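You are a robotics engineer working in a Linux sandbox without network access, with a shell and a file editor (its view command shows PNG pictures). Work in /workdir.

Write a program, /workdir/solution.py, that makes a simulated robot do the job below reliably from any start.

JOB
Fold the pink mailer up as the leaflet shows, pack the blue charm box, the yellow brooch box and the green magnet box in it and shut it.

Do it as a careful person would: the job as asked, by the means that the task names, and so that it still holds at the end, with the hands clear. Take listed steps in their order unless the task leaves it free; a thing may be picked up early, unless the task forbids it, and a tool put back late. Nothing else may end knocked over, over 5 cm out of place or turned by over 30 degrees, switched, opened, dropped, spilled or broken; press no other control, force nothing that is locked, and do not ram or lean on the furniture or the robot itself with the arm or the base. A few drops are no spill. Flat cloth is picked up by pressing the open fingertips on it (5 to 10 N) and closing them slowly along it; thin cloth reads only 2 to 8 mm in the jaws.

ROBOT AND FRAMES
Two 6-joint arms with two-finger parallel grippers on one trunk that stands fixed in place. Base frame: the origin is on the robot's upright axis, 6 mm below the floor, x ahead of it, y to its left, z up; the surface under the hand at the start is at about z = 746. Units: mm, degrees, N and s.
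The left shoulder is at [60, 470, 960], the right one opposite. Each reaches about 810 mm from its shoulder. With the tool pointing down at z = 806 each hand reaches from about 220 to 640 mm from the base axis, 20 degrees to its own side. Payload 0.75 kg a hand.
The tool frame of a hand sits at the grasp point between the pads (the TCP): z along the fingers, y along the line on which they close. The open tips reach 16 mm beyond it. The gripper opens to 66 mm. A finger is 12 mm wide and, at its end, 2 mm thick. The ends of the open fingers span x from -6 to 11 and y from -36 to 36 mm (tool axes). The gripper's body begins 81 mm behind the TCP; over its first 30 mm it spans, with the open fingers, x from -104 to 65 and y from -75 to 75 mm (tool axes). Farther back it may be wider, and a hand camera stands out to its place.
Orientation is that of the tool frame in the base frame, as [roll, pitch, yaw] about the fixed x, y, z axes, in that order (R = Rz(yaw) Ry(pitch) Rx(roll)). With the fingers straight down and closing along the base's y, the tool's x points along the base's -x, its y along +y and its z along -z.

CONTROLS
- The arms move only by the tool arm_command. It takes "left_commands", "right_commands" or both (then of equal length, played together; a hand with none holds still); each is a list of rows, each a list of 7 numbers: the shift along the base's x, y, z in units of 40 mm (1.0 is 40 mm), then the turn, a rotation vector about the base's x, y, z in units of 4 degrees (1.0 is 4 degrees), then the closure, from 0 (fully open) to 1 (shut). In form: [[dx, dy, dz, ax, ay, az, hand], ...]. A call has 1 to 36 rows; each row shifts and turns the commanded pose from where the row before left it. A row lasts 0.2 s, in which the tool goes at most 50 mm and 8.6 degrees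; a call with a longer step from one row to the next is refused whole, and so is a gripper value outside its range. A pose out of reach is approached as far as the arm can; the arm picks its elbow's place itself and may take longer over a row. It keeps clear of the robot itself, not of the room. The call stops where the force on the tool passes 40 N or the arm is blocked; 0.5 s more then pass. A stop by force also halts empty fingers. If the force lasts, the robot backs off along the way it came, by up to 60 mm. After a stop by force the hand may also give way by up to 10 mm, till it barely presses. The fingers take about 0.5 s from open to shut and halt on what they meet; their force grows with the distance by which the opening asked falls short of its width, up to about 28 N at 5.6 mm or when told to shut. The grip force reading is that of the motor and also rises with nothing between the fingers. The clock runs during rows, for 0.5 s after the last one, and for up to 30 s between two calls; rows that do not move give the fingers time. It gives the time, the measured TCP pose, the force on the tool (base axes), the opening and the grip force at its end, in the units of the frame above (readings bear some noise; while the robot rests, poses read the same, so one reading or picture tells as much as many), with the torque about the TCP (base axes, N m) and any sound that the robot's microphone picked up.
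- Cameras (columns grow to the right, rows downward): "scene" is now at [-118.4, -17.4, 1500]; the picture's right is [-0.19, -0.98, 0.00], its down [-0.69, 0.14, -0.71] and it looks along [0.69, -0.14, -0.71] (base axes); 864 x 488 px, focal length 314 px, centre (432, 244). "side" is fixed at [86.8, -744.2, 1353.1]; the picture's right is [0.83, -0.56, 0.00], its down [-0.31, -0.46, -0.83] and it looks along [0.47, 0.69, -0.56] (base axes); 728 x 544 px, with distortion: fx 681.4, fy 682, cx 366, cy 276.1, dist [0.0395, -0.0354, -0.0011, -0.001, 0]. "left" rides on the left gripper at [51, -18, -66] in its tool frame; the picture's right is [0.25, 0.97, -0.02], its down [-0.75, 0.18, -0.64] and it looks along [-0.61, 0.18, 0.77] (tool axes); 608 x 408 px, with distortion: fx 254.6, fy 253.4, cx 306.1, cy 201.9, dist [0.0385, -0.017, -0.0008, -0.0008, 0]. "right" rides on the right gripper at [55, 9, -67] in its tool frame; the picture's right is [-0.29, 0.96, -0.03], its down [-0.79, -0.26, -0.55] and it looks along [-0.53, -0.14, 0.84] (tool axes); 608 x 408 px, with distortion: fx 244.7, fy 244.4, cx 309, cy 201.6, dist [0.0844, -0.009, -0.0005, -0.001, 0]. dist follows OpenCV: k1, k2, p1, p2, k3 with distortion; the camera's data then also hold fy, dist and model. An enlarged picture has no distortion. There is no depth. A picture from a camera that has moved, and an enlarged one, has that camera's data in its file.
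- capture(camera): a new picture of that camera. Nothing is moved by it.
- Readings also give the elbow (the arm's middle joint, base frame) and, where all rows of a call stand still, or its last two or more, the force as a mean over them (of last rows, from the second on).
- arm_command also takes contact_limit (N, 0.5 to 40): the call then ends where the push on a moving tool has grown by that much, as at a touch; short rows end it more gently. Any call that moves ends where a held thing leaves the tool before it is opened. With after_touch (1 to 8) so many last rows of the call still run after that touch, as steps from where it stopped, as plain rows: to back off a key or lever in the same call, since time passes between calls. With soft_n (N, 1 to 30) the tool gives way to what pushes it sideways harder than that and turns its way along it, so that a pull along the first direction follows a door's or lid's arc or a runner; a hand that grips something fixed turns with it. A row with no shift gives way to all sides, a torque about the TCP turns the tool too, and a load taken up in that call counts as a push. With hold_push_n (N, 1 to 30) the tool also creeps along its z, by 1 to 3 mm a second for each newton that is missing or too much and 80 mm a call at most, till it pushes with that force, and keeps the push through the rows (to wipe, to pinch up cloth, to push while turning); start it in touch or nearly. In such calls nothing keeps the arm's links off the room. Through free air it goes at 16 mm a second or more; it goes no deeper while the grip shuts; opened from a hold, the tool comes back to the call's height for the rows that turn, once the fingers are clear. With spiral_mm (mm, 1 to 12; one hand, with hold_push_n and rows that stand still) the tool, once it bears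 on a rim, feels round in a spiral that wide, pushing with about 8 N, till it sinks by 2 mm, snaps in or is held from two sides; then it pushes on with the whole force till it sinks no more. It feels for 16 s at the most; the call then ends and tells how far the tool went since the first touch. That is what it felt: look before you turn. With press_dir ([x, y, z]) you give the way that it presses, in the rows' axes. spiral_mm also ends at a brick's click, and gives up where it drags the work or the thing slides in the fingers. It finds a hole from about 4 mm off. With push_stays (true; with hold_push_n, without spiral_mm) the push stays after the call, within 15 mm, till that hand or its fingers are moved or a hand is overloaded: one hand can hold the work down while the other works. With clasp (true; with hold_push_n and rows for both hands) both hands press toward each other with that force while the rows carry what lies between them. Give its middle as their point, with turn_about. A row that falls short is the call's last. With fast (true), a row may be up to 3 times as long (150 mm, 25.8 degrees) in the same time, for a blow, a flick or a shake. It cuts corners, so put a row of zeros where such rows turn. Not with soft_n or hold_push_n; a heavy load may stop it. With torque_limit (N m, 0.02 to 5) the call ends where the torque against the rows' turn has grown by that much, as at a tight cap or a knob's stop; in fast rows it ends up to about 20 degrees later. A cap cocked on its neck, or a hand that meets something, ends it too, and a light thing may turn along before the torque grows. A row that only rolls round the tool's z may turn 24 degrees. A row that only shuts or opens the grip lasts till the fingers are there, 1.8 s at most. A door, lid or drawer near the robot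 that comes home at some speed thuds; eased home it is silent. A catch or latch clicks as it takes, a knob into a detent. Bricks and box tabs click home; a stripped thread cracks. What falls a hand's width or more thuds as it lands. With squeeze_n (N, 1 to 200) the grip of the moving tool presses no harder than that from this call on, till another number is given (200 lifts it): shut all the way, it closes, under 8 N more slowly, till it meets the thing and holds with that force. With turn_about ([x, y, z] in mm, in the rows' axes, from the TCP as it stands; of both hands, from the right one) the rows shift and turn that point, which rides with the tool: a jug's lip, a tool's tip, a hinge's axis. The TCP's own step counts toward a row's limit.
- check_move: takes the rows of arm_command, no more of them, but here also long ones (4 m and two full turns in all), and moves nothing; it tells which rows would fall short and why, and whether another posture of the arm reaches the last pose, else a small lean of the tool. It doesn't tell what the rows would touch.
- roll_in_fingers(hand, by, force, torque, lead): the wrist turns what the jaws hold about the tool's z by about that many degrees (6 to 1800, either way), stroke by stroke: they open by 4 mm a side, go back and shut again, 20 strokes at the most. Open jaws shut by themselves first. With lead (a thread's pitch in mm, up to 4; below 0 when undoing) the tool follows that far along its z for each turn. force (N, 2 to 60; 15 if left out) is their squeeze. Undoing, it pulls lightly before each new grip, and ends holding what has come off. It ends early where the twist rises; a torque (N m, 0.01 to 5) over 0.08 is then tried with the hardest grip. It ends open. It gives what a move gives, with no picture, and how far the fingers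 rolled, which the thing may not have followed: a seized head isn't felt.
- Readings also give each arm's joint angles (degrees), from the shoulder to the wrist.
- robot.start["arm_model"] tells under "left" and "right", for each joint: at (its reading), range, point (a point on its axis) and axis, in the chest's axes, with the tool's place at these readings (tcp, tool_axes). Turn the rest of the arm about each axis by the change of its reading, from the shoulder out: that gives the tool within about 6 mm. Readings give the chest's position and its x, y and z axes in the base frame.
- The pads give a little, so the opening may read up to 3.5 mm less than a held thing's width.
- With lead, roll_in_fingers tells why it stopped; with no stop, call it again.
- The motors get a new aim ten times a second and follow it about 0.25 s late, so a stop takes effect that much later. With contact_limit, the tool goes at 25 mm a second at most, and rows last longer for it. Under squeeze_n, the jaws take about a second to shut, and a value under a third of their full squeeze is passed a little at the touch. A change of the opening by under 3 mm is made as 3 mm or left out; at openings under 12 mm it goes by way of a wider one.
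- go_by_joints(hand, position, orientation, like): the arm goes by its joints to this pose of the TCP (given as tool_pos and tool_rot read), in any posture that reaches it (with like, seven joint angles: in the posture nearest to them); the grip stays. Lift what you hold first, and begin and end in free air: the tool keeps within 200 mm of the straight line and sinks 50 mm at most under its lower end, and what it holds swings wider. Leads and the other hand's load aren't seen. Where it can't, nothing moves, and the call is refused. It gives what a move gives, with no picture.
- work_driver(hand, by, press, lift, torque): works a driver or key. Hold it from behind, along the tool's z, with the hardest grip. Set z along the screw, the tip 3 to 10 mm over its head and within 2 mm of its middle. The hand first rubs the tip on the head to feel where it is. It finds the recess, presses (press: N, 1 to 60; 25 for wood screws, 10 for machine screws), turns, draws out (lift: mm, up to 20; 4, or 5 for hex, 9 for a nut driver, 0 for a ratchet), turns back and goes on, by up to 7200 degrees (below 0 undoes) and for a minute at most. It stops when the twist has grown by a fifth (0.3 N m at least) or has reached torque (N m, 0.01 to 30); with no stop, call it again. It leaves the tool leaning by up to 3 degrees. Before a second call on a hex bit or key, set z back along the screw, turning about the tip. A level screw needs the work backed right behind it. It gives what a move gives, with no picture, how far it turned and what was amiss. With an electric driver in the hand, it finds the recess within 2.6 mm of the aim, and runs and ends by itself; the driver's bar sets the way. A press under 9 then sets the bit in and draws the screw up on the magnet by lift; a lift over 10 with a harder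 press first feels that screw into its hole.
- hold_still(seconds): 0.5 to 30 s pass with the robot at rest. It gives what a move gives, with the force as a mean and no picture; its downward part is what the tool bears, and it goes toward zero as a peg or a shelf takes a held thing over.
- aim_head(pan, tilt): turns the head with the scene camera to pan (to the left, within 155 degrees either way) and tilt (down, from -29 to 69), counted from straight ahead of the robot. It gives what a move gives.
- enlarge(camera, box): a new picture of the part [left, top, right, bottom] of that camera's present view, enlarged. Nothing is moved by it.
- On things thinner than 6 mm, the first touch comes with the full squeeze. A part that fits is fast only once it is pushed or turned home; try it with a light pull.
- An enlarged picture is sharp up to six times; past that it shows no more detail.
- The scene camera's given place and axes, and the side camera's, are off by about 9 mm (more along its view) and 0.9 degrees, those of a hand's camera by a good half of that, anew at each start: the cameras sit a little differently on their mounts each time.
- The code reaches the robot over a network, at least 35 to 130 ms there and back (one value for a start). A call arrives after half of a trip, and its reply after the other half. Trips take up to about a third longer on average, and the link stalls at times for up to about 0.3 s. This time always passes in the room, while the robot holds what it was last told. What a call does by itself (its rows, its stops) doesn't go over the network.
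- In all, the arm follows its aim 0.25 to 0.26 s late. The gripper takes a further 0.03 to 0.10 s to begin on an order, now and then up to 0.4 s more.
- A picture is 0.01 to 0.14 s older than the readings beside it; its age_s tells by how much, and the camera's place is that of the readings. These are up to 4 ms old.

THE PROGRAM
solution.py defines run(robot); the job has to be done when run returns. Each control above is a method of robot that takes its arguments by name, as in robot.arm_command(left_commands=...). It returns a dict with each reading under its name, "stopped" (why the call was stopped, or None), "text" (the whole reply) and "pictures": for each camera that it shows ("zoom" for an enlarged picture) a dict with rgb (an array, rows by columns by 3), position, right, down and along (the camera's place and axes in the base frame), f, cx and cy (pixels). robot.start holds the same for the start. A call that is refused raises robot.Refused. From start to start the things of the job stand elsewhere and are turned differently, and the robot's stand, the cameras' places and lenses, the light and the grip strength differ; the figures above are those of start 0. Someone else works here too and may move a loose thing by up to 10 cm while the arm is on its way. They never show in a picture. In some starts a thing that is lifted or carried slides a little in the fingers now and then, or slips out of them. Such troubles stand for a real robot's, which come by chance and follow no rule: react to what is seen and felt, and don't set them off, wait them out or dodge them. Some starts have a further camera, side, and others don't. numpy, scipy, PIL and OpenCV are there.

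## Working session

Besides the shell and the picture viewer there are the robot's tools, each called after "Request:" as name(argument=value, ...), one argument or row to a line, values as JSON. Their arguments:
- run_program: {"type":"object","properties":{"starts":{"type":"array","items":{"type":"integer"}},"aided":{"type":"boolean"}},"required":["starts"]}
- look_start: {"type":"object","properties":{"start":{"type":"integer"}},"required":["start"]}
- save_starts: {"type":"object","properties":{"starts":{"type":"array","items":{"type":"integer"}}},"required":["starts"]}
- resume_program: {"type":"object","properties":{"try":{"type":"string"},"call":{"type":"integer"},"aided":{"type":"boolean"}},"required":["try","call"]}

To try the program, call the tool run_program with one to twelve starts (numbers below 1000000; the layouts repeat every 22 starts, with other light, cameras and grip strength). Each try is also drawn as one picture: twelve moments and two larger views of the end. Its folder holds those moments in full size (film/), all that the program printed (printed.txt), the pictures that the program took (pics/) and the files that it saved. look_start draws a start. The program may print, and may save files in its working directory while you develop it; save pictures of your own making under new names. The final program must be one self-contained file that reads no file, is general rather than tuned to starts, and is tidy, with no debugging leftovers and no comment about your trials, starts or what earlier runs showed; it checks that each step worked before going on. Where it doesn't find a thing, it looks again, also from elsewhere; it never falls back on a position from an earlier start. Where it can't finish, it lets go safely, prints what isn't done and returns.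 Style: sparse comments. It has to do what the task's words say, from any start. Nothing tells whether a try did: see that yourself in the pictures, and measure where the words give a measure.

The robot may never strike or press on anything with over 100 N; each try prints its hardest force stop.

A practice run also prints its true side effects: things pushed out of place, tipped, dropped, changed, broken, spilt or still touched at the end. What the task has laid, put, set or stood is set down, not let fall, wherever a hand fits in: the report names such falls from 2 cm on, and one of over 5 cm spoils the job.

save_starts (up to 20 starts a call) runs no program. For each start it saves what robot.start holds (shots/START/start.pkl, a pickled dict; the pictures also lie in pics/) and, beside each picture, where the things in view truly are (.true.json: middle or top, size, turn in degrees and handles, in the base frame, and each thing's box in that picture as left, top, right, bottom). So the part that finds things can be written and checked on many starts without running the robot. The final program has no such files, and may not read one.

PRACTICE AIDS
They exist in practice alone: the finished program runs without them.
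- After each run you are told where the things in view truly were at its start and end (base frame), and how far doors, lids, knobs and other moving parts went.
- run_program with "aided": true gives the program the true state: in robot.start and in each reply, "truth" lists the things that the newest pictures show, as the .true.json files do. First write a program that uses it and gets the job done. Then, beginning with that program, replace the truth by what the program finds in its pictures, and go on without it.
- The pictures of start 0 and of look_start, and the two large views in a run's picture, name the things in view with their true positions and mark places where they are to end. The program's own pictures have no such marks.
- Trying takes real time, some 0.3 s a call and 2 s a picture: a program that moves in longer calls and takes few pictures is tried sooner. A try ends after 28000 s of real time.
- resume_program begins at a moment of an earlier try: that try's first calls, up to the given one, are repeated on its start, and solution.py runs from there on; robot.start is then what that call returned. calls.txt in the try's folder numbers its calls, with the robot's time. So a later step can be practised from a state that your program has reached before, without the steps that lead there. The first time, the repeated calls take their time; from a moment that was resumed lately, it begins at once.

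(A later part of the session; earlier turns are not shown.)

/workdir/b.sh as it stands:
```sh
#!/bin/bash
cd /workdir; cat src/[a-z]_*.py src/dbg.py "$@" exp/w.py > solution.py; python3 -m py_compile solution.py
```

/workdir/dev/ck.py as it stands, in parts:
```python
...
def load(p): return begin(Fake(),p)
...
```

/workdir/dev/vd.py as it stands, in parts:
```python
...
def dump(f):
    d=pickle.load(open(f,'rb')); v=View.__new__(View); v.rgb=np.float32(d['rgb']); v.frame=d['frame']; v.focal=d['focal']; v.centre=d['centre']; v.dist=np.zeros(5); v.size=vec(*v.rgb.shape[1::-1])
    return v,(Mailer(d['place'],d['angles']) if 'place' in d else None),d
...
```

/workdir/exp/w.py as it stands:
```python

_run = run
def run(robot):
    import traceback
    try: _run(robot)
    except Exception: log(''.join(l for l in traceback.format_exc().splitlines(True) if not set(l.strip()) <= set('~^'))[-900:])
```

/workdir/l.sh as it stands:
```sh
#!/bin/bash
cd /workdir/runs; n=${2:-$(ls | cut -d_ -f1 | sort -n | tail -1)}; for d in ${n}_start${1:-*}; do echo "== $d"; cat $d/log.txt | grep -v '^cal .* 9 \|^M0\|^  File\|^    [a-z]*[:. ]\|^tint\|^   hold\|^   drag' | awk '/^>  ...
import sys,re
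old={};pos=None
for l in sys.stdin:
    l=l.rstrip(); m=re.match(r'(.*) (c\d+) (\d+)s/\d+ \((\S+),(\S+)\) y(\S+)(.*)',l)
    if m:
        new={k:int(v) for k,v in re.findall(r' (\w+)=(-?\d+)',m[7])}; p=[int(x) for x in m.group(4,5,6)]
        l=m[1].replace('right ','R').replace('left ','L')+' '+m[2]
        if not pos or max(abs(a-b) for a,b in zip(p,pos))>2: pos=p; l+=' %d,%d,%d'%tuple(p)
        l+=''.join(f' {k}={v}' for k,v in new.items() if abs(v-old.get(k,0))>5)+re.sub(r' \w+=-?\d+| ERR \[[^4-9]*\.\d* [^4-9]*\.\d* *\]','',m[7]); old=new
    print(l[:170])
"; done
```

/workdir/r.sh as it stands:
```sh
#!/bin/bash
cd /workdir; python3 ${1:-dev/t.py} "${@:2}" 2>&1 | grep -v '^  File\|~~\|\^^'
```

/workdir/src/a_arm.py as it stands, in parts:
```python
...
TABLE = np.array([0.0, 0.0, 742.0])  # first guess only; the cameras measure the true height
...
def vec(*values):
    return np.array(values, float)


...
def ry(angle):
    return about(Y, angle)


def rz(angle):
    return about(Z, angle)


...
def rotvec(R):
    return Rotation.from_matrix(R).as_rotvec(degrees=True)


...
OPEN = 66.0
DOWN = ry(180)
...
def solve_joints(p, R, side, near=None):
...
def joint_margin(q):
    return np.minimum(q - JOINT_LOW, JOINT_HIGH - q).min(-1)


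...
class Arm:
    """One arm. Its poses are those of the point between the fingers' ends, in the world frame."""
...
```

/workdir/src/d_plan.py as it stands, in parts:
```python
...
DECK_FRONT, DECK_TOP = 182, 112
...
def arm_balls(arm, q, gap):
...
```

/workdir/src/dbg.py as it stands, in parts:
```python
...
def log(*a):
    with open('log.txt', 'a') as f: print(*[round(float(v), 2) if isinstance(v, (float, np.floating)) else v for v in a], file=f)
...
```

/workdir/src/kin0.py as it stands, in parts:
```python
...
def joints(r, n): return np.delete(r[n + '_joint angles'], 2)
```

```bash
cd /workdir && cat src/g_pack.py; cat dev/ck.py dev/u.py dev/ed.py; nproc; ./l.sh 47 080
```

```text
# ---------------------------------------------------------------- packing

ROW = 3  # the boxes lie in a row this far behind the middle of the mailer's bottom
HUES = {"blue charm box": 206, "yellow brooch box": 54, "green magnet box": 111}
LABEL, BOX = vec(58, 36, 0), vec(66, 42.8, 17.5)
LABEL_HEIGHT, GRIP_HEIGHT = 20.5, 10


class Item(namedtuple("Item", "place size")):
    """A small box; the x axis of its place runs along it."""

    def corners(self):
        return apply(self.place, (np.indices((2, 2, 2)).reshape(3, -1).T - [0.5, 0.5, -0.2]) * self.size)


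def chroma(rgb):
    return np.log(rgb + 12) @ np.float32([[1, 0], [-0.5, 0.866], [-0.5, -0.866]])


def label_rim(offset):
    """Points along the four sides of a box's label, this far outside it, and the sides' normals."""
    normals = np.array([X, -X, Y, -Y])[:, None]
    along = np.cross(normals, Z) * np.linspace(-0.38, 0.38, 12)[:, None]
    return (normals / 2 + along) * LABEL + normals * offset, normals + 0 * along


def spot_labels(view, hue):
    """Rough places of the most likely white labels with a border of this hue."""
    step, corner, shape, reach = 1.5, vec(130, -550), (360, 680), 27
    colour = chroma(view.plan(corner, shape, step, LABEL_HEIGHT)) @ np.float32(rz(hue)[:2, :2])
    colour -= blur(colour, 40) / 2
    strength = colour[..., 0] - 0.7 * np.abs(colour[..., 1])
    best, yaws = np.zeros((2, *shape))
    for yaw in range(0, 180, 6):
        kernels = np.zeros((4, 2 * reach + 1, 2 * reach + 1), np.float32)
        for offset in (-3, 2.5):
            i, j, _ = np.int32(np.round(label_rim(offset)[0] @ rz(yaw).T / step + reach)).T
            kernels[np.arange(4), i, j] = np.sign(offset) / len(i)
        score = np.min([cv2.filter2D(strength, -1, blur(kernel, 0.7)) for kernel in kernels], axis=0)
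        yaws[score > best], best = yaw, np.maximum(best, score)
    peaks = np.argwhere((best == cv2.dilate(best, np.ones((15, 15)))) & (best > 0.02))
    return [(vec(*corner + step * cell, 0), rz(yaws[tuple(cell)]))
            for cell in sorted(peaks, key=lambda cell: -best[tuple(cell)])[:6]]


def match_label(view, hue, place):
    """The box of this hue whose label lies near that place, if there is one."""
    colour, (points, normals) = chroma(blur(view.rgb, 0.7)), (a.reshape(-1, 3) for a in label_rim(0))

    def pixels(x, offset=0):
        rim = (points * (1 + x[3]) + offset * normals) @ rz(x[2]).T
        return view.project(apply(place, rim + (x[0], x[1], LABEL_HEIGHT)))

    x = np.zeros(4)
    for span in (7, 4, 2):
        inward = pixels(x, -1) - pixels(x)
        scale = min(6, np.linalg.norm(inward, axis=1).mean())
        found, size = find_steps(colour @ np.float32(cs(hue)), pixels(x), unit(inward), np.ceil(span * scale) + 1)
        fit = least_squares(lambda x: ((pixels(x) - found) * unit(inward)).sum(1) / scale, x,
                            loss="cauchy", f_scale=span / 4, max_nfev=20)
        x = fit.x
    border = np.median(sample(colour, pixels(x, 2.2)[None]) - sample(colour, pixels(x, -3)[None]), axis=(0, 1))
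    fitting = np.mean((np.abs(fit.fun) < 1) & (size > 0.03) & view.inside(found))
    if VERB > 1: log('      label', hue, fitting, x, bearing(border[1], border[0]), np.linalg.norm(border))
    if fitting > 0.68 and abs(x[3]) < 0.25 and abs(wrap(bearing(border[1], border[0]) - hue)) < 20 and border @ cs(hue) > 0.1:
        return Item(compose(place, (x[:3] * [1, 1, 0], rz(x[2]))), BOX * (1 + x[3]))
    return None


def find_box(view, hue):
    return next(filter(None, (match_label(view, hue, place) for place in spot_labels(view, hue))), None)


class Packer(Folder):
    def slot(self, v):
        return compose(self.mailer.place, (vec(ROW, v, 0), np.eye(3)))

    def carry(self, arm, name, goal, shove=0):
        """Takes a box by its long sides and sets it down at the goal. One finger then shoves it on sideways."""
        item, (R, cost) = self.items[name], leaning(Y, -Z, np.arange(-42, 43, 7))
        tilt, flip, i = np.array(np.meshgrid([0, -8, 8], [0, 180], range(len(R)))).reshape(3, -1)
        width, out = item.size[1], goal[1] @ Y * np.sign(shove)
        take = Key(item.place[0] + GRIP_HEIGHT * Z, item.place[1] @ about(X, tilt) @ R[i], width + 14, self.mailer,
                   cost=5 * cost[i] + 3 * np.abs(tilt))
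        put = Key(goal[0] + (GRIP_HEIGHT - 1) * Z, goal[1] @ rz(flip) @ R[i], width + 6, self.mailer)
        over, above, leaving = backed(take, 50), shifted(put, 95 * Z), [put]
        for angle, distance in ((16, 0), (25, abs(shove) + 3)) if shove else ():
            T = about(np.cross(out, Z), angle)
            leaving.append(put._replace(p=put.p + distance * out + (T @ out - out) * put.gap / 2, R=T @ put.R))
        leaving.append(shifted(leaving[-1], 85 * Z - 15 * out))
        pick = yield from self.choose(arm, [over, take, shifted(take, 40 * Z), above] + leaving)

        def bear(key, speed, free=True):
            arm.move([pick(key._replace(gap=arm.gap))], speed, free)
            if abs(arm.width - width) > 8:
                raise Trouble(f"the {name} is not between the fingers")

        self.travel(arm, pick(over))
        if not (seen := match_label(hand_view(arm), HUES[name], item.place)):
            raise Moved(f"the {name} has moved")
        log('   seen', seen.place[0] - item.place[0], seen.size, item.size)
        take = shifted(take, seen.place[0] - item.place[0])
        arm.move([pick(backed(take, 22))], 50, True)
        arm.move([pick(take)], 30)
        arm.squeeze = 9
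        arm.grip(width - 18)
        self.peek("gripped")
        bear(shifted(take, 40 * Z), 40)
        arm.loaded = pick(take._replace(gap=arm.gap))
        self.approach(arm, pick(above._replace(gap=arm.gap)))
        bear(above, 60)
        bear(shifted(put, 24 * Z), 60)
        bear(put._replace(push=-2 * Z), 25, False)
        self.peek("put")
        arm.squeeze, arm.loaded = 200, None
        arm.grip(put.gap)
        arm.move(map(pick, leaving[:-1]), 20)
        self.peek("shoved")
        arm.move(map(pick, leaving[-1:]), 60, True)

    def nudge(self, name, goal):
        """Slides a box with both fingertips pressed on its top."""
        arm, (p, Q), (R, cost) = self.right, self.items[name].place, leaning(X, -Z, np.arange(-30, 31, 6))
        swing = wrap(rotvec(goal[1] @ Q.T)[2], 180)
        top = (BOARD + self.items[name].size[2] + 5.2 * np.abs(R[:, 2, :1])) * Z
        keys = [Key(at + top, rz(angle) @ Q @ R, 40, self.mailer, -5 * Z, 5 * cost) for at, angle in ((p, 0), (goal[0], swing))]
        keys = [shifted(keys[0], z * Z) for z in (75, 10, 0)] + keys + [shifted(keys[1], z * Z) for z in (0, 75)]
        ways = list(map((yield from self.choose(arm, keys)), keys))
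        self.approach(arm, ways[0])
        arm.move(ways[1:2], 60, True)
        arm.move(ways[2:5], 12)
        self.peek("nudged")
        arm.move(ways[5:], 60, True)

    def relays(self, name):
        """Ways for the left hand to put a box on a free spot where the right hand can take it."""
        item = self.items[name]
        clutter, mailer = copy(self.clutter).erase(item.corners()), cKDTree(self.mailer.cloud()[:, :2])
        x, y, yaw = np.mgrid[230:521:8, -120:201:8, 0:180:15].reshape(3, -1)
        p, R = np.c_[x, y, 0 * x].astype(float), rz(yaw)
        footprint = np.mgrid[-3:4, -3:4, 0:1].reshape(3, -1).T * (item.size + [0, 14, 0]) / 6
        room = clutter.room(p[:, None] + footprint @ np.swapaxes(R, 1, 2)).min(1)
        ranks = 3 * np.clip(9 - room, 0, None) ** 2 + np.clip(75 - mailer.query(p[:, :2])[0], 0, None) ** 2 / 8
        for arm, reach in ((self.left, 130), (self.right, 80)):
            away = (p - arm.shoulder) * [1, 1, 0]
            lean = reach * np.abs((unit(away) * R[..., 0]).sum(1))
            ranks += np.clip(np.linalg.norm(away, axis=1) - lean - 500, 0, None) ** 2 / 100
        for _ in range(8):
            i = ranks.argmin()
            yield self.carry(self.left, name, (p[i], R[i]))
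            ranks += 40 * np.exp(-((p - p[i]) ** 2).sum(1) / 1600 - wrap(yaw - yaw[i], 180) ** 2 / 900)


import re,glob,sys,time,pickle
for _f in sorted(glob.glob('/workdir/src/[a-z]_*.py'))+['/workdir/src/dbg.py','/workdir/exp/h.py']: exec(compile(open(_f).read(),_f,'exec'))
def log(*a): print(*[round(float(v),1) if isinstance(v,(float,np.floating)) else v for v in a])
class Fake:
    start={}; Refused=Exception
def load(p): return begin(Fake(),p)
sys.path.insert(0,'/workdir/dev'); from util import sheet
def mk(d):
    v=View.__new__(View); v.rgb=np.float32(d['rgb']); v.frame,v.focal,v.centre=d['frame'],d['focal'],d['centre']; v.dist=d.get('dist',np.zeros(5)); v.size=vec(*v.rgb.shape[1::-1]); return v
from ck import *
import ck
NAMES=['fing'] * 48 + ['rail'] * 7 + ['motor', 'mount', 'mount', 'cam', 'wrist', 'wrist'] + ['fore'] * 3
class Stop(Exception): pass
def log_plan(b, arm, keys, picks, costs):
    oc,orr,_=arm_balls(b.left,b.left.goal,b.left.gap)
    for k,i,c in list(zip(keys,picks,costs))[SL]:
        w=way_of(k,i); q=arm.inverse(w.p,w.R); C,r,_=arm_balls(arm,q,k.gap)
        deck=np.maximum(C[:,0]-DECK_FRONT-arm.base[0][0],C[:,2]-DECK_TOP)-r
        D=np.linalg.norm(C[:,None]-oc,axis=2)-r[:,None]-orr; a,o=np.unravel_index(D.argmin(),D.shape)
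        print('   ',w.p.round(),round(c),'deck',NAMES[deck.argmin()],C[deck.argmin()].round(),round(deck.min()),'left',NAMES[a],NAMES[o],round(D.min()),q.round(),w.R[:,0].round(1))
    raise Stop
ck.log_plan=log_plan
SL=eval('np.s_[%s]'%sys.argv[1])
for c in sys.argv[2:]:
    j=load(c); print(c,j.right.base[0].round(),j.next_step().name)
    try: j.do(*j.next_step().actions)
    except Stop: pass
def sub(f,*pairs):
    f='/workdir/'+f; s=open(f).read()
    for a,b in zip(pairs[::2],pairs[1::2]):
        assert s.count(a)==1,(f,a,s.count(a)); s=s.replace(a,b)
    open(f,'w').write(s)
def cut(f,a,b,new):
    f='/workdir/'+f; s=open(f).read(); i=s.index(a); k=s.index(b,i) if b else len(s); open(f,'w').write(s[:i]+new+s[k:])
2
== 080_start47
 c29 423,-216,-13
  place front wall -18.58 [ 423.  -215.7    0. ] -12.56
 c50
prise front wall c57
prise front wall c79 464,-223,-1 F=16
raise front wall c91 468,-223,0 F=73
crease front wall c104 Lfe=-15 Rfe=-15
  place back wall 13.25 [ 420. -220.    0.] -12.0
prise lid c108 466,-220,1
 c120 422,-221,-12
  place back wall -17.91 [ 421.5 -221.     0. ] -11.92
prise lid c127
prise lid c141 Rw=16
fold back wall c157 412,-221,-14 B=85 lid=-46 Lbe=-28 Rbe=-24 Rw=2
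  place right side 33.26 [ 412.  -221.3    0. ] -13.68
prise Rinner wall c171 Ri=15
  place back wall -28.27 [ 412.  -221.3    0. ] -13.68
fold back wall c185 Lbe=-42 Rbe=-41
  place right side 142.06 [ 412. -221.    0.] -13.68
fold Rback ear c197 Rbe=8
   plan r 15@-109 15@-109:183[2/26 fing(462,-364,92)] 15@-120 15@-167 15@147 15@100 16@133 17@163
fold Rback ear c210 Rbe=95
fold Rfront ear c223
raise Router wall c235 Ro=49
   ! 241 ['stopped in row 8 (right hand): the held thing left the tool; the commanded pose is now the measured one']
   stop [-2.6, 1.6, 2.7] [-2.1, 0.2, -0.1]
   ! 244 ['heard: click, click']
roll Rinner wall in c248
prise Linner wall c252 410,-216,-13
  place left side 10.24 [ 395. -115.    0.] -156.0
 c264 394,-114,-156 Lt=-6 [tuck is 0] [Lo is 0] [Lt is -0]
  place left side 26.57 [ 394.1 -114.3    0. ] -156.0
prise Linner wall c271 [Rt is 95] [Ri is 85] [Rw is 4]
prise Linner wall c285 Li=15 [Rt is 95] [Ri is 85]
fold Lback ear c297 397,-112,-156 tuck=7 Lbe=41 Li=22 Lw=6 Rw=6 ag 0.84 0.94 [Rt is 95] [Ri is 85]
fold Lback ear c309 Lbe=93 [Rt is 95] [Ri is 84]
fold Lfront ear c321 ag 0.84 0.93 [Rt is 95] [Ri is 84] [Rw is 4]
raise Louter wall c333 Lo=50 Li=16 [Rt is 95] [Ri is 84] [Rw is 4]
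   ! 338 ['stopped in row 8 (right hand): the held thing left the tool; the commanded pose is now the measured one']
   stop [-1.4, 1.5, 4.1] [-0.3, 0.0, 0.7]
   ! 341 ['heard: click, click']
roll Linner wall in c345 [Rt is 95] [Ri is 84]
  place lid's flaps 138.54 [ 395.5 -110.5    0. ] -154.82
fold Llid wing c357 tuck=-12 Lw=89 [Rt is 95] [Ri is 84]
   plan r 52@-173 52@-173:201[2/34 rail(128,-74,128)] 46@-173 37@-150 40@-141 44@-137 40@-141 37@-154
fold Rlid wing c369 398,-109,-153 Rw=90 [Rt is 95] [Ri is 84]
TROUBLE the right arm cannot follow its path
fold tuck flap c382 393,-104,-155
  place lid's flaps -21.09 [ 392.6 -103.6    0. ] -154.65
fold tuck flap c389 [Rt is 95] [Ri is 84]
fold tuck flap c401 tuck=63 [Rt is 95] [Ri is 84]
look for boxes c405 390,-98,-155
   boxes [-197  -84   43   46] [-133 -140   58   46] [ -67 -185   55   46]
look for boxes c410 [Rt is 95] [Ri is 84]
   seen [-1.5  1.1  0. ] [72.9 47.3 19.3] [72.3 46.9 19.2]
   boxes [-199  -82   42   46] [-136 -140   58   46] [ 4 54 -3 46]
pack yellow brooch box c429 [Rt is 95]
   seen [-3.3  0.4  0. ] [72.8 47.2 19.3] [72.1 46.7 19.1]
   travel short 9.43
   boxes [-199  -82   42   46] [  9 -52   6  46] [ 4 54 -3 46]
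pack green magnet box c448 [Rt is 95] [Ri is 84]
  place arranging 59.12 [ 400. -155.    0.] -168.0
   boxes [-177 -184   56   46] [  8 -51   6  46] [ 4 55 -3 46]
set green magnet box right, with 2 packed c462 399,-154,-168 [Rt is 95] [Ri is 84]
  place arranging 36.65 [ 399.  -153.8    0. ] -168.25
   boxes [-175 -184   54   45] [  8 -52   6  46] [ 4 55 -3 46]
set green magnet box right, with 2 packed c472 [Rt is 95] [Ri is 85]
   travel short 16.46
   boxes [-176 -183   54   45] [  4 -52   6  46] [ 3 55 -3 46]
set green magnet box right, with 2 packed c483 [Rt is 95] [Ri is 85]
   travel short 9.51
   travel short 16.26
   boxes [-175 -184   54   45] [  4 -52   5  46] [ 4 54 -5 46]
set green magnet box right, with 2 packed c494 [Rt is 95] [Ri is 85]
   boxes [-177 -185   56   46] [  5 -52   5  46] [ 4 54 -3 46]
hand blue charm box over c500 [Rt is 95] [Ri is 85]
   seen [0.3 1.8 0. ] [73.  47.3 19.4] [71.5 46.4 19. ]
   travel short 11.64
   boxes [ 1  0  0 46] [  5 -56   7  46] [ 3 56 -5 46]
pack blue charm box c518 [Rt is 95] [Ri is 85]
  place arranging 55.03 [ 398.1 -153.8    0. ] -168.43
   boxes [ 1  0  0 46] [  5 -56   7  46] [ 4 56 -5 47]
set green magnet box right, with 3 packed c526 [Rt is 95] [Ri is 85]
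   travel short 12.31
   travel short 11.15
   boxes [ 0  0  0 46] [  3 -53   5  46] [ 3 55 -5 46]
set green magnet box right, with 3 packed c535 [Rt is 95] [Ri is 85]
   travel short 10.9
   travel short 10.59
   boxes [ 0  0  0 46] [  4 -50   4  46] [ 3 56 -5 46]
set green magnet box right, with 3 packed c544 [Rt is 95] [Ri is 85]
   boxes [ 0  0  0 46] [  4 -50   4  46] [ 2 53 -5 46]
set yellow brooch box right, with 3 packed c553 [Rt is 95] [Ri is 85]
   boxes [ 0  1  0 46] [  4 -50   4  46] [ 2 53 -5 47]
set yellow brooch box right, with 3 packed c562 [Rt is 95] [Ri is 85]
  place shutting 26.83 [ 400. -200.    0.] 180.0
   boxes [ 0  1  0 46] [  3 -49   4  46] [ 1 54 -4 47]
shut lid c567 [Rt is 95]
   boxes [ 0  1 -1 46] [  2 -49   4  46] [ 0 55 -4 46]
 c580 397,-196,180 [Rt is 95]
  place shutting 28.27 [ 400. -200.    0.] 180.0
shut lid c588 [Rt is 95] [Ri is 85]
   plan r 46@-145 62@-152 74@-154 50@-147 40@-139:293[20/37 q3=137] 29@-121 28@-66 26@-107
TROUBLE the right arm cannot follow its path
   travel short 13.73
shut lid c599 ag 0.83 0.92 [tuck is 60]
  place shutting -9.65 [ 399.1 -195.9    0. ] 179.5
shut lid c606 [Rt is 95] [Ri is 85]
shut lid c618 lid=91 tuck=77 [tuck is 88] [Rt is 95] [Ri is 85]
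```

```bash
cd /workdir && ./l.sh 53 080;  ./l.sh 45 080; ./l.sh 49 080
```

```text
== 080_start53
 c29 441,-213,-35
  place front wall 11.05 [ 410. -240.    0.] -8.0
 c38 433,-230,-18
  place front wall -18.95 [ 432.6 -230.4    0. ] -18.0
 c59
prise front wall c66
prise front wall c88
prise front wall c114
prise front wall c140
prise front wall c162
TROUBLE could not prise the front wall
== 080_start45
 c28 340,-199,-7
  place front wall 26.6 [ 380. -150.    0.] -38.0
 c37 375,-147,-34
  place front wall 25.04 [ 375.5 -147.3    0. ] -33.75
 c58
prise front wall c65
   ! 68 ["right hand out of reach, approached as far as the arm can: row 2 (row 2: the arm would meet the robot's body; short by 3.0 mm an
   ! 69 ["right hand out of reach, approached as far as the arm can: row 1 (row 1: the arm would meet the robot's body; short by 21.0 mm a
   ! 70 ["right hand out of reach, approached as far as the arm can: row 1 (row 1: the arm would meet the robot's body; short by 30.0 mm a
   ! 74 ["right hand out of reach, approached as far as the arm can: row 5 (row 5: the arm would meet the robot's body; short by 2.0 mm an
   ! 75 ["right hand out of reach, approached as far as the arm can: row 2 (row 2: the arm would meet the robot's body; short by 3.0 mm an
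TROUBLE the right arm cannot follow its path
   ! 77 ["right hand out of reach, approached as far as the arm can: row 3 (row 3: the arm would meet the robot's body; short by 8.0 mm an
   travel short 130.11
   ! 80 ["right hand out of reach, approached as far as the arm can: row 1 (row 1: the arm would meet the robot's body; short by 8.0 mm an
   miss [ 82.1  35.3  97.4 -36.8  95.3  48.5] [  1.1   0.9 101.2  34.1  84.9 -90.1] [-163.6  173.1 -154.5] [-1.2, -10.2, 1.2]
   miss [ 67.9   1.1 126.5 -44.2  60.1  29.9] [  1.1   0.9 101.2  34.1  84.9 -90.1] [ -96.   116.1 -104.2] [3.2, 8.5, -1.5]
   miss [ 25.9 -19.  131.5  13.5  39.  -60.3] [  1.1   0.9 101.2  34.1  84.9 -90.1] [-41.9  51.9 -52.4] [0.8, 1.1, -6.2]
   miss [  -6.9   -0.5  106.4   48.4   83.  -109. ] [  1.1   0.9 101.2  34.1  84.9 -90.1] [11.2 -5.9 14.6] [-8.5, 1.1, -3.6]
TROUBLE the right hand does not get to its aim
   ! 84 ['right hand out of reach, approached as far as the arm can: row 4 (row 4: joint 5 at its end (1 is at the shoulder); short by 8.0
   miss [ -13.3   30.    62.6   60.8  125.1 -103.3] [  1.1   0.9 101.2  34.1  84.9 -90.1] [ 62.6 -58.4  74.2] [-14.6, 3.4, -3.9]
   ! 85 ['right hand out of reach, approached as far as the arm can: row 1 (row 1: joint 5 at its end (1 is at the shoulder); short by 7.0
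   miss [ -13.3   30.3   62.2   60.9  125.4 -103. ] [  1.1   0.9 101.2  34.1  84.9 -90.1] [ 63.  -59.   74.1] [-14.5, 4.1, -4.2]
prise front wall c88 373,-144,-33
  place front wall 29.5 [ 372.9 -144.2    0. ] -33.33
prise front wall c96
   ! 99 ["right hand out of reach, approached as far as the arm can: row 3 (row 3: the arm would meet the robot's body; short by 5.0 mm an
   ! 100 ["right hand out of reach, approached as far as the arm can: row 1 (row 1: the arm would meet the robot's body; short by 12.0 mm a
   ! 101 ["right hand out of reach, approached as far as the arm can: row 1 (row 1: the arm would meet the robot's body; short by 25.0 mm a
   ! 105 ["right hand out of reach, approached as far as the arm can: row 4 (row 4: the arm would meet the robot's body; short by 3.0 mm an
   ! 106 ["right hand out of reach, approached as far as the arm can: row 2 (row 2: the arm would meet the robot's body; short by 3.0 mm an
TROUBLE the right arm cannot follow its path
   travel short 99.15
   ! 110 ['right hand out of reach, approached as far as the arm can: row 15 (row 15: joint 5 at its end (1 is at the shoulder); short by 7
   ! 111 ['right hand out of reach, approached as far as the arm can: row 1 (row 1: joint 5 at its end (1 is at the shoulder); short by 17.
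   miss [ 27.3  28.1  75.3  34.6 125.4   4.5] [  1.6   0.4 101.8  34.2  84.5 -89.7] [-85.3 111.1   0.7] [5.4, 3.0, -2.4]
   miss [ 12.1  15.1  90.2  40.4 108.  -21.1] [  1.6   0.4 101.8  34.2  84.5 -89.7] [-51.2  67.    5.2] [11.8, 2.9, 1.7]
   miss [ -2.9   9.3 104.3  55.5  98.2 -53. ] [  1.6   0.4 101.8  34.2  84.5 -89.7] [-24.6  32.6   8. ] [10.0, -0.5, 1.8]
   miss [-13.3  11.  113.8  73.4  99.  -88. ] [  1.6   0.4 101.8  34.2  84.5 -89.7] [-1.3  6.7 20.4] [1.1, 0.6, 3.0]
TROUBLE the right hand does not get to its aim
   miss [ -17.4   19.3  118.7   87.6  107.1 -124.3] [  1.6   0.4 101.8  34.2  84.5 -89.7] [ 15.4 -14.9  21.2] [2.0, 0.9, 3.2]
   miss [ -17.1   25.2  120.7   95.9  113.7 -160.3] [  1.6   0.4 101.8  34.2  84.5 -89.7] [ 24.1 -23.6  21.6] [2.3, -0.7, 3.1]
   ! 117 ['right hand out of reach, approached as far as the arm can: row 3 (row 3: joint 6 at its end (1 is at the shoulder); short by 3.0
   miss [ -16.5   25.3  121.3   96.7  113.8 -175. ] [  1.6   0.4 101.8  34.2  84.5 -89.7] [ 24.2 -20.9  21.5] [2.5, -1.9, 1.8]
   ! 118 ['right hand out of reach, approached as far as the arm can: row 1 (row 1: joint 6 at its end (1 is at the shoulder); short by 5.0
   miss [ -16.5   25.4  121.3   97.   113.8 -175.1] [  1.6   0.4 101.8  34.2  84.5 -89.7] [ 24.6 -20.7  21.8] [1.1, -1.3, 1.4]
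TROUBLE the right hand does not get to its aim
   ! 119 ['right hand out of reach, approached as far as the arm can: row 1 (row 1: joint 6 at its end (1 is at the shoulder); short by 6.0
   miss [ -16.5   25.4  121.3   96.9  113.8 -175.2] [  1.6   0.4 101.8  34.2  84.5 -89.7] [ 24.6 -20.7  21.7] [-2.8, 0.3, 1.4]
   ! 120 ['right hand out of reach, approached as far as the arm can: row 1 (row 1: joint 6 at its end (1 is at the shoulder); short by 7.0
   miss [ -16.4   25.4  120.7   96.2  113.9 -175.2] [  1.6   0.4 101.8  34.2  84.5 -89.7] [ 24.1 -20.1  21.9] [-6.4, 3.0, 1.4]
   miss [  -8.7   31.3  100.2   76.7  124.6 -169.5] [  1.6   0.4 101.8  34.2  84.5 -89.7] [-1.4  1.6 16.8] [-9.0, 2.4, 1.9]
   ! 122 ['right hand out of reach, approached as far as the arm can: row 1 (row 1: joint 5 at its end (1 is at the shoulder); short by 3.0
   miss [  -7.7   31.8   98.7   75.6  125.4 -167.6] [  1.6   0.4 101.8  34.2  84.5 -89.7] [-3.2  5.  15.9] [-10.2, 1.2, 2.3]
TROUBLE the right hand does not get to its aim
   ! 123 ['right hand out of reach, approached as far as the arm can: row 2 (row 2: joint 5 at its end (1 is at the shoulder); short by 2.0
   miss [  -6.2   31.8   98.1   73.4  125.4 -157.8] [ -3.1 -18.  119.7   2.5  78.1 -89.1] [ 63.4 149.3  36.1] [-9.2, 1.0, 0.1]
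   ! 124 ['right hand out of reach, approached as far as the arm can: row 1 (row 1: joint 5 at its end (1 is at the shoulder); short by 12.
   miss [  -6.1   31.8   97.9   73.1  125.4 -158.1] [ -3.1 -18.  119.7   2.5  78.1 -89.1] [ 62.9 149.7  35.7] [-7.3, 1.1, 2.2]
   ! 125 ['right hand out of reach, approached as far as the arm can: row 1 (row 1: joint 5 at its end (1 is at the shoulder); short by 46.
   miss [  -6.1   31.9   97.8   72.6  125.4 -158.6] [ -3.1 -18.  119.7   2.5  78.1 -89.1] [ 62.2 149.3  34.6] [0.7, 0.2, 2.3]
   miss [ -17.7   20.9  104.9   47.   120.2 -144.4] [ -3.1 -18.  119.7   2.5  78.1 -89.1] [10.2 66.7  8.6] [9.3, -2.4, -2.6]
== 080_start49
 c29 309,-225,-10
  place front wall 59.13 [ 380. -165.    0.] -38.0
 c38 362,-142,-51 Li=8 [Lbe is 0]
  place front wall 59.13 [ 380. -165.    0.] -38.0
 c47 378,-168,-39
  place front wall 59.13 [ 380. -165.    0.] -38.0
 c68
prise front wall c75 [Lbe is 0] [Li is 0]
   ! 79 ["right hand out of reach, approached as far as the arm can: row 2 (row 2: the arm would meet the robot's body; short by 4.0 mm an
   ! 80 ["right hand out of reach, approached as far as the arm can: row 1 (row 1: the arm would meet the robot's body; short by 11.0 mm a
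   ! 83 ["right hand out of reach, approached as far as the arm can: row 11 (row 11: the arm would meet the robot's body; short by 3.0 mm
   ! 84 ["right hand out of reach, approached as far as the arm can: row 4 (row 4: the arm would meet the robot's body; short by 1.0 mm an
   ! 85 ["right hand out of reach, approached as far as the arm can: row 2 (row 2: the arm would meet the robot's body; short by 1.0 mm an
   ! 86 ["right hand out of reach, approached as far as the arm can: row 3 (row 3: the arm would meet the robot's body; short by 2.0 mm an
   ! 89 ["right hand out of reach, approached as far as the arm can: row 2 (row 2: the arm would meet the robot's body; short by 19.0 mm a
   ! 90 ["right hand out of reach, approached as far as the arm can: row 1 (row 1: the arm would meet the robot's body; short by 6.0 mm an
TROUBLE the edge of the front wall cannot be felt
prise front wall c112
  place front wall 34.92 [ 377.8 -169.2    0. ] -38.5
prise front wall c119 [Lbe is 0] [Li is 0]
   ! 123 ["right hand out of reach, approached as far as the arm can: row 2 (row 2: the arm would meet the robot's body; short by 4.0 mm an
   ! 124 ["right hand out of reach, approached as far as the arm can: row 1 (row 1: the arm would meet the robot's body; short by 10.0 mm a
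   ! 127 ["right hand out of reach, approached as far as the arm can: row 11 (row 11: the arm would meet the robot's body; short by 4.0 mm
   ! 128 ["right hand out of reach, approached as far as the arm can: row 3 (row 3: the arm would meet the robot's body; short by 1.0 mm an
   ! 129 ["right hand out of reach, approached as far as the arm can: row 2 (row 2: the arm would meet the robot's body; short by 2.0 mm an
   ! 130 ["right hand out of reach, approached as far as the arm can: row 2 (row 2: the arm would meet the robot's body; short by 2.0 mm an
   ! 133 ["right hand out of reach, approached as far as the arm can: row 2 (row 2: the arm would meet the robot's body; short by 11.0 mm a
   ! 134 ["right hand out of reach, approached as far as the arm can: row 2 (row 2: the arm would meet the robot's body; short by 20.0 mm a
   ! 147 ["right hand out of reach, approached as far as the arm can: row 4 (row 4: the arm would meet the robot's body; short by 3.0 mm an
prise front wall c159 [Lbe is 0] [Li is 0]
   ! 163 ["right hand out of reach, approached as far as the arm can: row 2 (row 2: the arm would meet the robot's body; short by 4.0 mm an
   ! 164 ["right hand out of reach, approached as far as the arm can: row 1 (row 1: the arm would meet the robot's body; short by 11.0 mm a
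   ! 167 ["right hand out of reach, approached as far as the arm can: row 12 (row 12: the arm would meet the robot's body; short by 3.0 mm
   ! 168 ["right hand out of reach, approached as far as the arm can: row 3 (row 3: the arm would meet the robot's body; short by 1.0 mm an
   ! 169 ["right hand out of reach, approached as far as the arm can: row 2 (row 2: the arm would meet the robot's body; short by 2.0 mm an
   ! 170 ["right hand out of reach, approached as far as the arm can: row 2 (row 2: the arm would meet the robot's body; short by 2.0 mm an
   ! 173 ["right hand out of reach, approached as far as the arm can: row 2 (row 2: the arm would meet the robot's body; short by 10.0 mm a
   ! 174 ["right hand out of reach, approached as far as the arm can: row 1 (row 1: the arm would meet the robot's body; short by 12.0 mm a
TROUBLE the edge of the front wall cannot be felt
prise front wall c196
  place front wall 41.14 [ 378.3 -169.2    0. ] -38.5
prise front wall c203 [Lbe is 0] [Li is 0]
   ! 207 ["right hand out of reach, approached as far as the arm can: row 2 (row 2: the arm would meet the robot's body; short by 4.0 mm an
   ! 208 ["right hand out of reach, approached as far as the arm can: row 1 (row 1: the arm would meet the robot's body; short by 11.0 mm a
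   ! 212 ["right hand out of reach, approached as far as the arm can: row 3 (row 3: the arm would meet the robot's body; short by 1.0 mm an
   ! 213 ["right hand out of reach, approached as far as the arm can: row 2 (row 2: the arm would meet the robot's body; short by 2.0 mm an
   ! 214 ["right hand out of reach, approached as far as the arm can: row 2 (row 2: the arm would meet the robot's body; short by 1.0 mm an
   ! 217 ["right hand out of reach, approached as far as the arm can: row 2 (row 2: the arm would meet the robot's body; short by 13.0 mm a
   ! 218 ["right hand out of reach, approached as far as the arm can: row 1 (row 1: the arm would meet the robot's body; short by 6.0 mm an
   ! 231 ["right hand out of reach, approached as far as the arm can: row 4 (row 4: the arm would meet the robot's body; short by 5.0 mm an
TROUBLE the edge of the front wall cannot be felt
prise front wall c240
  place front wall 41.14 [ 378.3 -169.2    0. ] -38.5
prise front wall c247 [Lbe is 0] [Li is 0]
   ! 251 ["right hand out of reach, approached as far as the arm can: row 2 (row 2: the arm would meet the robot's body; short by 4.0 mm an
   ! 252 ["right hand out of reach, approached as far as the arm can: row 1 (row 1: the arm would meet the robot's body; short by 10.0 mm a
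   ! 256 ["right hand out of reach, approached as far as the arm can: row 3 (row 3: the arm would meet the robot's body; short by 1.0 mm an
   ! 257 ["right hand out of reach, approached as far as the arm can: row 2 (row 2: the arm would meet the robot's body; short by 1.0 mm an
   ! 258 ["right hand out of reach, approached as far as the arm can: row 2 (row 2: the arm would meet the robot's body; short by 1.0 mm an
   ! 261 ["right hand out of reach, approached as far as the arm can: row 2 (row 2: the arm would meet the robot's body; short by 15.0 mm a
   ! 262 ["right hand out of reach, approached as far as the arm can: row 1 (row 1: the arm would meet the robot's body; short by 6.0 mm an
prise front wall c274 [Lbe is 0] [Li is 0]
   ! 278 ["right hand out of reach, approached as far as the arm can: row 2 (row 2: the arm would meet the robot's body; short by 4.0 mm an
   ! 279 ["right hand out of reach, approached as far as the arm can: row 1 (row 1: the arm would meet the robot's body; short by 11.0 mm a
   ! 283 ["right hand out of reach, approached as far as the arm can: row 2 (row 2: the arm would meet the robot's body; short by 1.0 mm an
   ! 284 ["right hand out of reach, approached as far as the arm can: row 2 (row 2: the arm would meet the robot's body; short by 2.0 mm an
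   ! 285 ["right hand out of reach, approached as far as the arm can: row 2 (row 2: the arm would meet the robot's body; short by 2.0 mm an
   ! 288 ["right hand out of reach, approached as far as the arm can: row 2 (row 2: the arm would meet the robot's body; short by 7.0 mm an
   ! 289 ["right hand out of reach, approached as far as the arm can: row 1 (row 1: the arm would meet the robot's body; short by 8.0 mm an
prise front wall c306 [Lbe is 0] [Li is 0]
   ! 310 ["right hand out of reach, approached as far as the arm can: row 2 (row 2: the arm would meet the robot's body; short by 3.0 mm an
   ! 311 ["right hand out of reach, approached as far as the arm can: row 1 (row 1: the arm would meet the robot's body; short by 10.0 mm a
   ! 315 ["right hand out of reach, approached as far as the arm can: row 3 (row 3: the arm would meet the robot's body; short by 1.0 mm an
   ! 316 ["right hand out of reach, approached as far as the arm can: row 3 (row 3: the arm would meet the robot's body; short by 2.0 mm an
   ! 317 ["right hand out of reach, approached as far as the arm can: row 2 (row 2: the arm would meet the robot's body; short by 1.0 mm an
   ! 320 ["right hand out of reach, approached as far as the arm can: row 2 (row 2: the arm would meet the robot's body; short by 22.0 mm a
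   ! 321 ["right hand out of reach, approached as far as the arm can: row 1 (row 1: the arm would meet the robot's body; short by 12.0 mm a
prise front wall c334 [Lbe is 0] [Li is 0]
TROUBLE could not prise the front wall
```

```bash
cd /workdir && cat > exp/e2.py <<'E'
def run(robot):
    rng=np.random.default_rng(1); arm=Arm(robot,'right'); out=[]; t0=time.time()
    p0,R0=arm.reading
    while len(out)<500 and time.time()-t0<400:
        R=rz(rng.uniform(0,360))@ry(rng.uniform(0,65))@rz(rng.uniform(0,360))@DOWN
        down=rng.random()<.35
        if down: p=vec(rng.uniform(120,260),rng.uniform(-350,0),742+260); d=-Z*7
        else: p=vec(390,rng.uniform(-450,0),742+rng.uniform(0,110)); d=-X*7
        q=solve_joints(np.array([p+d*k for k in range(30)]),np.array([R]*30),1)
        if joint_margin(q[:15]).min()<3 or abs(q[0,5]-arm.joints[5])>170: continue
        rows=[np.r_[(p-p0)/40,rotvec(R@R0.T)/4,0].tolist()]+[np.r_[d/40,0,0,0,0].tolist()]*34
        try: r=robot.check_move(right_commands=rows)
        except robot.Refused as e: log(str(e)); continue
        out.append((p,R,d,r['text']))
    pickle.dump(out,open('body.pkl','wb')); log(len(out)); log(out[0][3][:700]); log(out[1][3][:700])
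E
./b.sh exp/h.py exp/e2.py
```

```text
(no output)
```

Request:
run_program(
  starts=[0],
  aided=true,
)

```text
start 0: the program ran to its end; ended at 25 s after 500 calls; force stops 0; side effects: none; picture: runs/081_start0/film.png
truly, at the start (base frame, mm): pink mailer middle [407.0, -212.0, 747.0], turned -87.0 degrees; blue charm box middle [514.0, 93.0, 759.0], turned -51.0 degrees; pink mailer inside top [411.0, -212.0, 749.0], turned -87.0 degrees; yellow brooch box middle [340.0, 71.0, 759.0], turned -22.0 degrees; green magnet box middle [420.0, 90.0, 759.0], turned 131.0 degrees; white order tray middle [423.0, 79.0, 752.0], turned -85.0 degrees; pink mailer left inner wall middle [397.0, -18.0, 747.0], turned to 0.0 degrees (shut 90.0, open 0.0); pink mailer left wall top middle [398.0, -52.0, 747.0], turned to 0.0 degrees (shut 90.0, open 0.0); pink mailer left outer wall middle [400.0, -87.0, 747.0], turned to -0.0 degrees (shut 90.0, open 0.0); pink mailer left front ear middle [314.0, -102.0, 747.0], turned to -0.0 degrees (shut 90.0, open 0.0); pink mailer front wall middle [320.0, -217.0, 747.0], turned to 0.0 degrees (shut 90.0, open 0.0); pink mailer left back ear middle [487.0, -92.0, 747.0], turned to 0.0 degrees (shut 90.0, open 0.0); apple doll arm middle [542.0, 261.0, 767.0], turned -87.0 degrees; pink mailer right front ear middle [327.0, -332.0, 747.0], turned to -0.0 degrees (shut 90.0, open 0.0); pink mailer right outer wall middle [414.0, -337.0, 747.0], turned to -0.0 degrees (shut 90.0, open 0.0); pink mailer back wall middle [495.0, -207.0, 747.0], turned to -0.0 degrees (shut 90.0, open 0.0)
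truly, at the end (base frame, mm): pink mailer middle [407.0, -212.0, 747.0], turned -87.0 degrees; blue charm box middle [514.0, 93.0, 759.0], turned -51.0 degrees; pink mailer inside top [411.0, -212.0, 749.0], turned -87.0 degrees; yellow brooch box middle [340.0, 71.0, 759.0], turned -22.0 degrees; green magnet box middle [420.0, 90.0, 759.0], turned 131.0 degrees; white order tray middle [423.0, 79.0, 752.0], turned -85.0 degrees; pink mailer left inner wall middle [397.0, -18.0, 747.0], turned to 0.0 degrees (shut 90.0, open 0.0); pink mailer left wall top middle [398.0, -52.0, 747.0], turned to 0.0 degrees (shut 90.0, open 0.0); pink mailer left outer wall middle [400.0, -87.0, 747.0], turned to -0.0 degrees (shut 90.0, open 0.0); pink mailer left front ear middle [314.0, -102.0, 747.0], turned to -0.0 degrees (shut 90.0, open 0.0); pink mailer front wall middle [320.0, -217.0, 747.0], turned to 0.0 degrees (shut 90.0, open 0.0); pink mailer left back ear middle [487.0, -92.0, 747.0], turned to 0.0 degrees (shut 90.0, open 0.0); apple doll arm middle [542.0, 261.0, 767.0], turned -87.0 degrees; pink mailer right front ear middle [327.0, -332.0, 747.0], turned to -0.0 degrees (shut 90.0, open 0.0); pink mailer right outer wall middle [414.0, -337.0, 747.0], turned to -0.0 degrees (shut 90.0, open 0.0); pink mailer back wall middle [495.0, -207.0, 747.0], turned to -0.0 degrees (shut 90.0, open 0.0)
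truly, parts that move: pink mailer left inner wall turns from 90 (shut) to 0 (open) degrees: 0 at the start, 0 to 0 on the way, 0 at the end; pink mailer left wall top turns from 90 (shut) to 0 (open) degrees: 0 at the start, 0 to 0 on the way, 0 at the end; pink mailer left outer wall turns from 90 (shut) to 0 (open) degrees: -0 at the start, -0 to -0 on the way, -0 at the end; pink mailer left front ear turns from 90 (shut) to 0 (open) degrees: -0 at the start, -0 to -0 on the way, -0 at the end; pink mailer front wall turns from 90 (shut) to 0 (open) degrees: 0 at the start, 0 to 0 on the way, 0 at the end; pink mailer left back ear turns from 90 (shut) to 0 (open) degrees: 0 at the start, 0 to 0 on the way, 0 at the end; pink mailer right front ear turns from 90 (shut) to 0 (open) degrees: -0 at the start, -0 to -0 on the way, -0 at the end; pink mailer right outer wall turns from 90 (shut) to 0 (open) degrees: -0 at the start, -0 to -0 on the way, -0 at the end
```

```bash
cd /workdir; d=$(ls runs | sort | tail -1); echo $d; cat runs/$d/log.txt | cut -c1-700
```

```text
081_start0
500
right hand would fall short: row 32, 33, 34, 35 (row 32: the arm would meet the robot's body; short by 7.0 mm and 0.0 degrees; no clear posture reaches the last pose from here; it does with the tool turned by [-15.0, -1.0, 3.0] degrees about the base axes)
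right hand would fall short: row 26, 27, 28, 29, 30, 31, 32, 33, 34, 35 (row 26: the arm would meet the robot's body; short by 9.0 mm and 0.0 degrees; no clear posture reaches the last pose from here)
```

```bash
cd /workdir && cat > dev/t.py <<'E'
from ck import *
NAMES=['fing'] * 48 + ['rail'] * 7 + ['motor', 'mount1', 'mount2', 'cam', 'wrist1', 'wrist2'] + ['fore'] * 3
out=pickle.load(open('/workdir/runs/081_start0/body.pkl','rb'))
j=load('080_start53/c66'); arm=j.right; arm.zeros=np.zeros(6); arm.base=(-TABLE,np.eye(3))
D=[]
for p,R,d,t in out:
    m=re.search(r"\(row (\d+): the arm would meet the robot's body; short by ([\d.]+)",t)
    if not m or int(m[1])<3: continue
    k=int(m[1])-1.5; pp=p+d*k; q=solve_joints(pp,R,1); D.append((q,d,pp,R))
print(len(D))
from collections import defaultdict
S=defaultdict(list)
for q,d,pp,R in D:
    C,r,_=arm_balls(arm,q,OPEN); a=C[:,0]-DECK_FRONT; b=C[:,2]-DECK_TOP; c=np.maximum(a,b)-r
    c2=np.maximum(np.hypot(C[:,0]-60,C[:,1]+470)-90,C[:,2]-250)-r
    i=c.argmin(); S[NAMES[i],'front' if a[i]>b[i] else 'top'].append(c[i])
for k,v in S.items(): print(k,len(v),np.percentile(v,[0,10,50,90,100]).round())
pickle.dump(D,open('/workdir/dev/body.pkl','wb'))
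E
./r.sh
```

```text
429
('fing', 'front') 164 [-23. -16. -10.  -3.  15.]
('fing', 'top') 145 [-28. -25. -19. -11.  21.]
('cam', 'front') 26 [-24. -18. -14.  -7.  -4.]
('cam', 'top') 21 [-35. -30. -18. -11.  -3.]
('rail', 'front') 34 [-20. -15.  -8.  -2.   4.]
('mount2', 'front') 12 [-26. -21. -16.  -8.  -8.]
('wrist2', 'front') 1 [-25. -25. -25. -25. -25.]
('mount1', 'top') 3 [-30. -29. -25. -23. -23.]
('wrist1', 'front') 3 [-25. -24. -18. -16. -16.]
('mount2', 'top') 10 [-34. -33. -22.  -7.  11.]
('rail', 'top') 8 [-19. -18. -15.  -7.  -6.]
('wrist2', 'top') 2 [-24. -23. -20. -16. -15.]
```

```bash
cd /workdir && grep -c "out of reach" runs/080*/log.txt | tr '\n' ' '; ./l.sh 48 080 | sed 's/\[[A-Za-z]* is [-0-9]*\]//g' | sed -n 12,50p | cut -c1-140; ./l.sh 46 080 | sed 's/\[[A-Za-z]* is [-0-9]*\]//g'| tail -n +8 | cut -c1-140; ./l.sh 54 080 | sed 's/\[[A-Za-z]* is [-0-9]*\]//g'| grep -B3 -A3 TROUBLE | cut -c1-140;  ./l.sh 50 080 | sed 's/\[[A-Za-z]* is [-0-9]*\]//g'| grep -B3 -A3 TROUBLE | cut -c1-140
```

```text
runs/080_start44/log.txt:0 runs/080_start45/log.txt:24 runs/080_start46/log.txt:0 runs/080_start47/log.txt:0 runs/080_start48/log.txt:0 runs/080_start49/log.txt:54 runs/080_start50/log.txt:0 runs/080_start51/log.txt:0 runs/080_start52/log.txt:0 runs/080_start53/log.txt:0 runs/080_start54/log.txt:0 raise front wall c146 366,-241,18 F=74
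crease front wall c159 Lfe=-16 Rfe=-16
  place back wall 14.0 [ 350. -205.    0.] -12.0
prise lid c163 360,-232,18
 c175 352,-206,-13
  place back wall -18.99 [ 352.4 -205.6    0. ] -12.5
prise lid c182
prise lid c196 Rw=17
fold back wall c212 347,-207,-14 B=87 lid=-46 Lbe=-30 Rbe=-27 Rw=2
  place right side 34.28 [ 346.8 -207.     0. ] -13.75
prise Rinner wall c226 Ri=15
fold Rback ear c238 Rbe=13
fold Rback ear c251 Rbe=94
fold Rfront ear c264
   ! 268 ['stopped in row 6 (right hand): the force on the tool passed its limit at 44 N (the readings are from after the stop); the comman
   stop [-3.4, 5.3, 5.0] [-1.6, 0.9, 1.5]
TROUBLE the right arm was stopped in row 6 (right hand): the force on the tool passed its limit at 44 N (the readings are from after the sto
raise Router wall c276 345,-202,-14
  place right side 135.66 [ 345.1 -201.6    0. ] -13.5
raise Router wall c283
   ! 287 ['stopped in row 6 (right hand): the force on the tool passed its limit at 43 N (the readings are from after the stop); the comman
   stop [-4.3, 4.9, 5.1] [1.3, 0.7, 0.9]
TROUBLE the right arm was stopped in row 6 (right hand): the force on the tool passed its limit at 43 N (the readings are from after the sto
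raise Router wall c295 342,-195,-13
  place right side 135.38 [ 342.1 -195.1    0. ] -13.08
raise Router wall c302
   ! 306 ['stopped in row 6 (right hand): the force on the tool passed its limit at 48 N (the readings are from after the stop); the comman
   stop [-2.8, 3.4, 4.2] [1.2, 1.4, -0.5]
TROUBLE the right arm was stopped in row 6 (right hand): the force on the tool passed its limit at 48 N (the readings are from after the sto
raise Router wall c314 339,-191,-13 Rt=-9 Ri=21  
  place back wall -28.27 [ 339.1 -190.7    0. ] -12.58
fold back wall c321
   ! 327 ['stopped in row 25 (right hand): the force on the tool passed its limit at 41 N (the readings are from after the stop); the comma
   stop [-2.9, 2.3, 1.7] [7.3, -1.9, -4.0]
TROUBLE the right arm was stopped in row 25 (right hand): the force on the tool passed its limit at 41 N (the readings are from after the st
fold back wall c335 330,-185,-14 B=102 lid=-26 Rfe=93 Rw=-15     
  place right side 224.53 [ 410. -285.    0.] -17.0
raise Router wall c347 411,-282,-17 B=86 lid=-15 Lw=-3   
  place right side 156.48 [ 411.5 -282.4    0. ] -17.0
prise front wall c89 F=15 
raise front wall c101 F=73 
crease front wall c114 Lfe=-17 Rfe=-15 
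  place back wall 2.75 [ 380. -250.    0.] -12.0
prise lid c118 399,-255,11
 c130 380,-250,-12
  place back wall -27.88 [ 380.5 -249.5    0. ] -12.07
prise lid c137
prise lid c151 Rw=18
fold back wall c167 373,-249,-14 B=84 lid=-44 Lbe=-24 Rbe=-26 Rw=2
fold back wall c181 lid=-50 Lbe=-42 Rbe=-42
  place right side 19.48 [ 410. -255.    0.] -5.0
prise Rinner wall c185 370,-244,-13
 c197 409,-256,-5 B=87
  place right side -0.48 [ 409.3 -256.1    0. ] -4.75
prise Rinner wall c204
prise Rinner wall c218 Ri=16
fold Rback ear c230 Rbe=27
fold Rback ear c242 Rbe=93
fold Rfront ear c255 Rfe=93
raise Router wall c267 Ro=50 Ri=22
   ! 272 ['stopped in row 8 (right hand): the held thing left the tool; the commanded pose is now the measured one']
   stop [-3.3, 5.3, 3.5] [1.2, 1.0, 0.2]
   ! 273 ['stopped in row 2 (right hand): the held thing left the tool; the commanded pose is now the measured one']
   stop [2.7, -2.4, 1.2] [1.5, 1.4, -0.1]
   ! 276 ['heard: click, click']
roll Rinner wall in c280
prise Linner wall c284 404,-249,-5 
  place left side 63.87 [ 405. -160.    0.] -168.0
 c296 405,-160,-168 
  place left side 20.9 [ 405.  -160.5    0. ] -167.82
prise Linner wall c303  
prise Linner wall c317 Li=14  
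   travel short 12.24
   ! 321 ['stopped in row 6 (right hand): the force on the tool passed its limit at 40 N (the readings are from after the stop); the comman
   stop [-0.9, 3.6, 4.5] [1.4, -1.9, -0.6]
TROUBLE the right arm was stopped in row 6 (right hand): the force on the tool passed its limit at 40 N (the readings are from after the sto
   travel short 10.42
TROUBLE the mailer cannot be made out
TROUBLE the mailer cannot be made out
TROUBLE the mailer cannot be made out
 c64 315,-293,-9     
 c87     
prise front wall c94  
TROUBLE the hand has no clear way
prise front wall c99 310,-286,-9    
  place front wall 22.49 [ 370. -300.    0.] 16.0
prise front wall c108 351,-305,19   
fold back wall c193 lid=-49 Lbe=-43 Rbe=-42  
  place right side -2.72 [ 401.3 -253.2    0. ] -7.93
prise Rinner wall c207 Ri=17  
TROUBLE the right arm cannot follow its path
fold Rback ear c219 399,-248,-8
  place right side 141.41 [ 398.7 -248.     0. ] -7.93
fold Rback ear c226  
```

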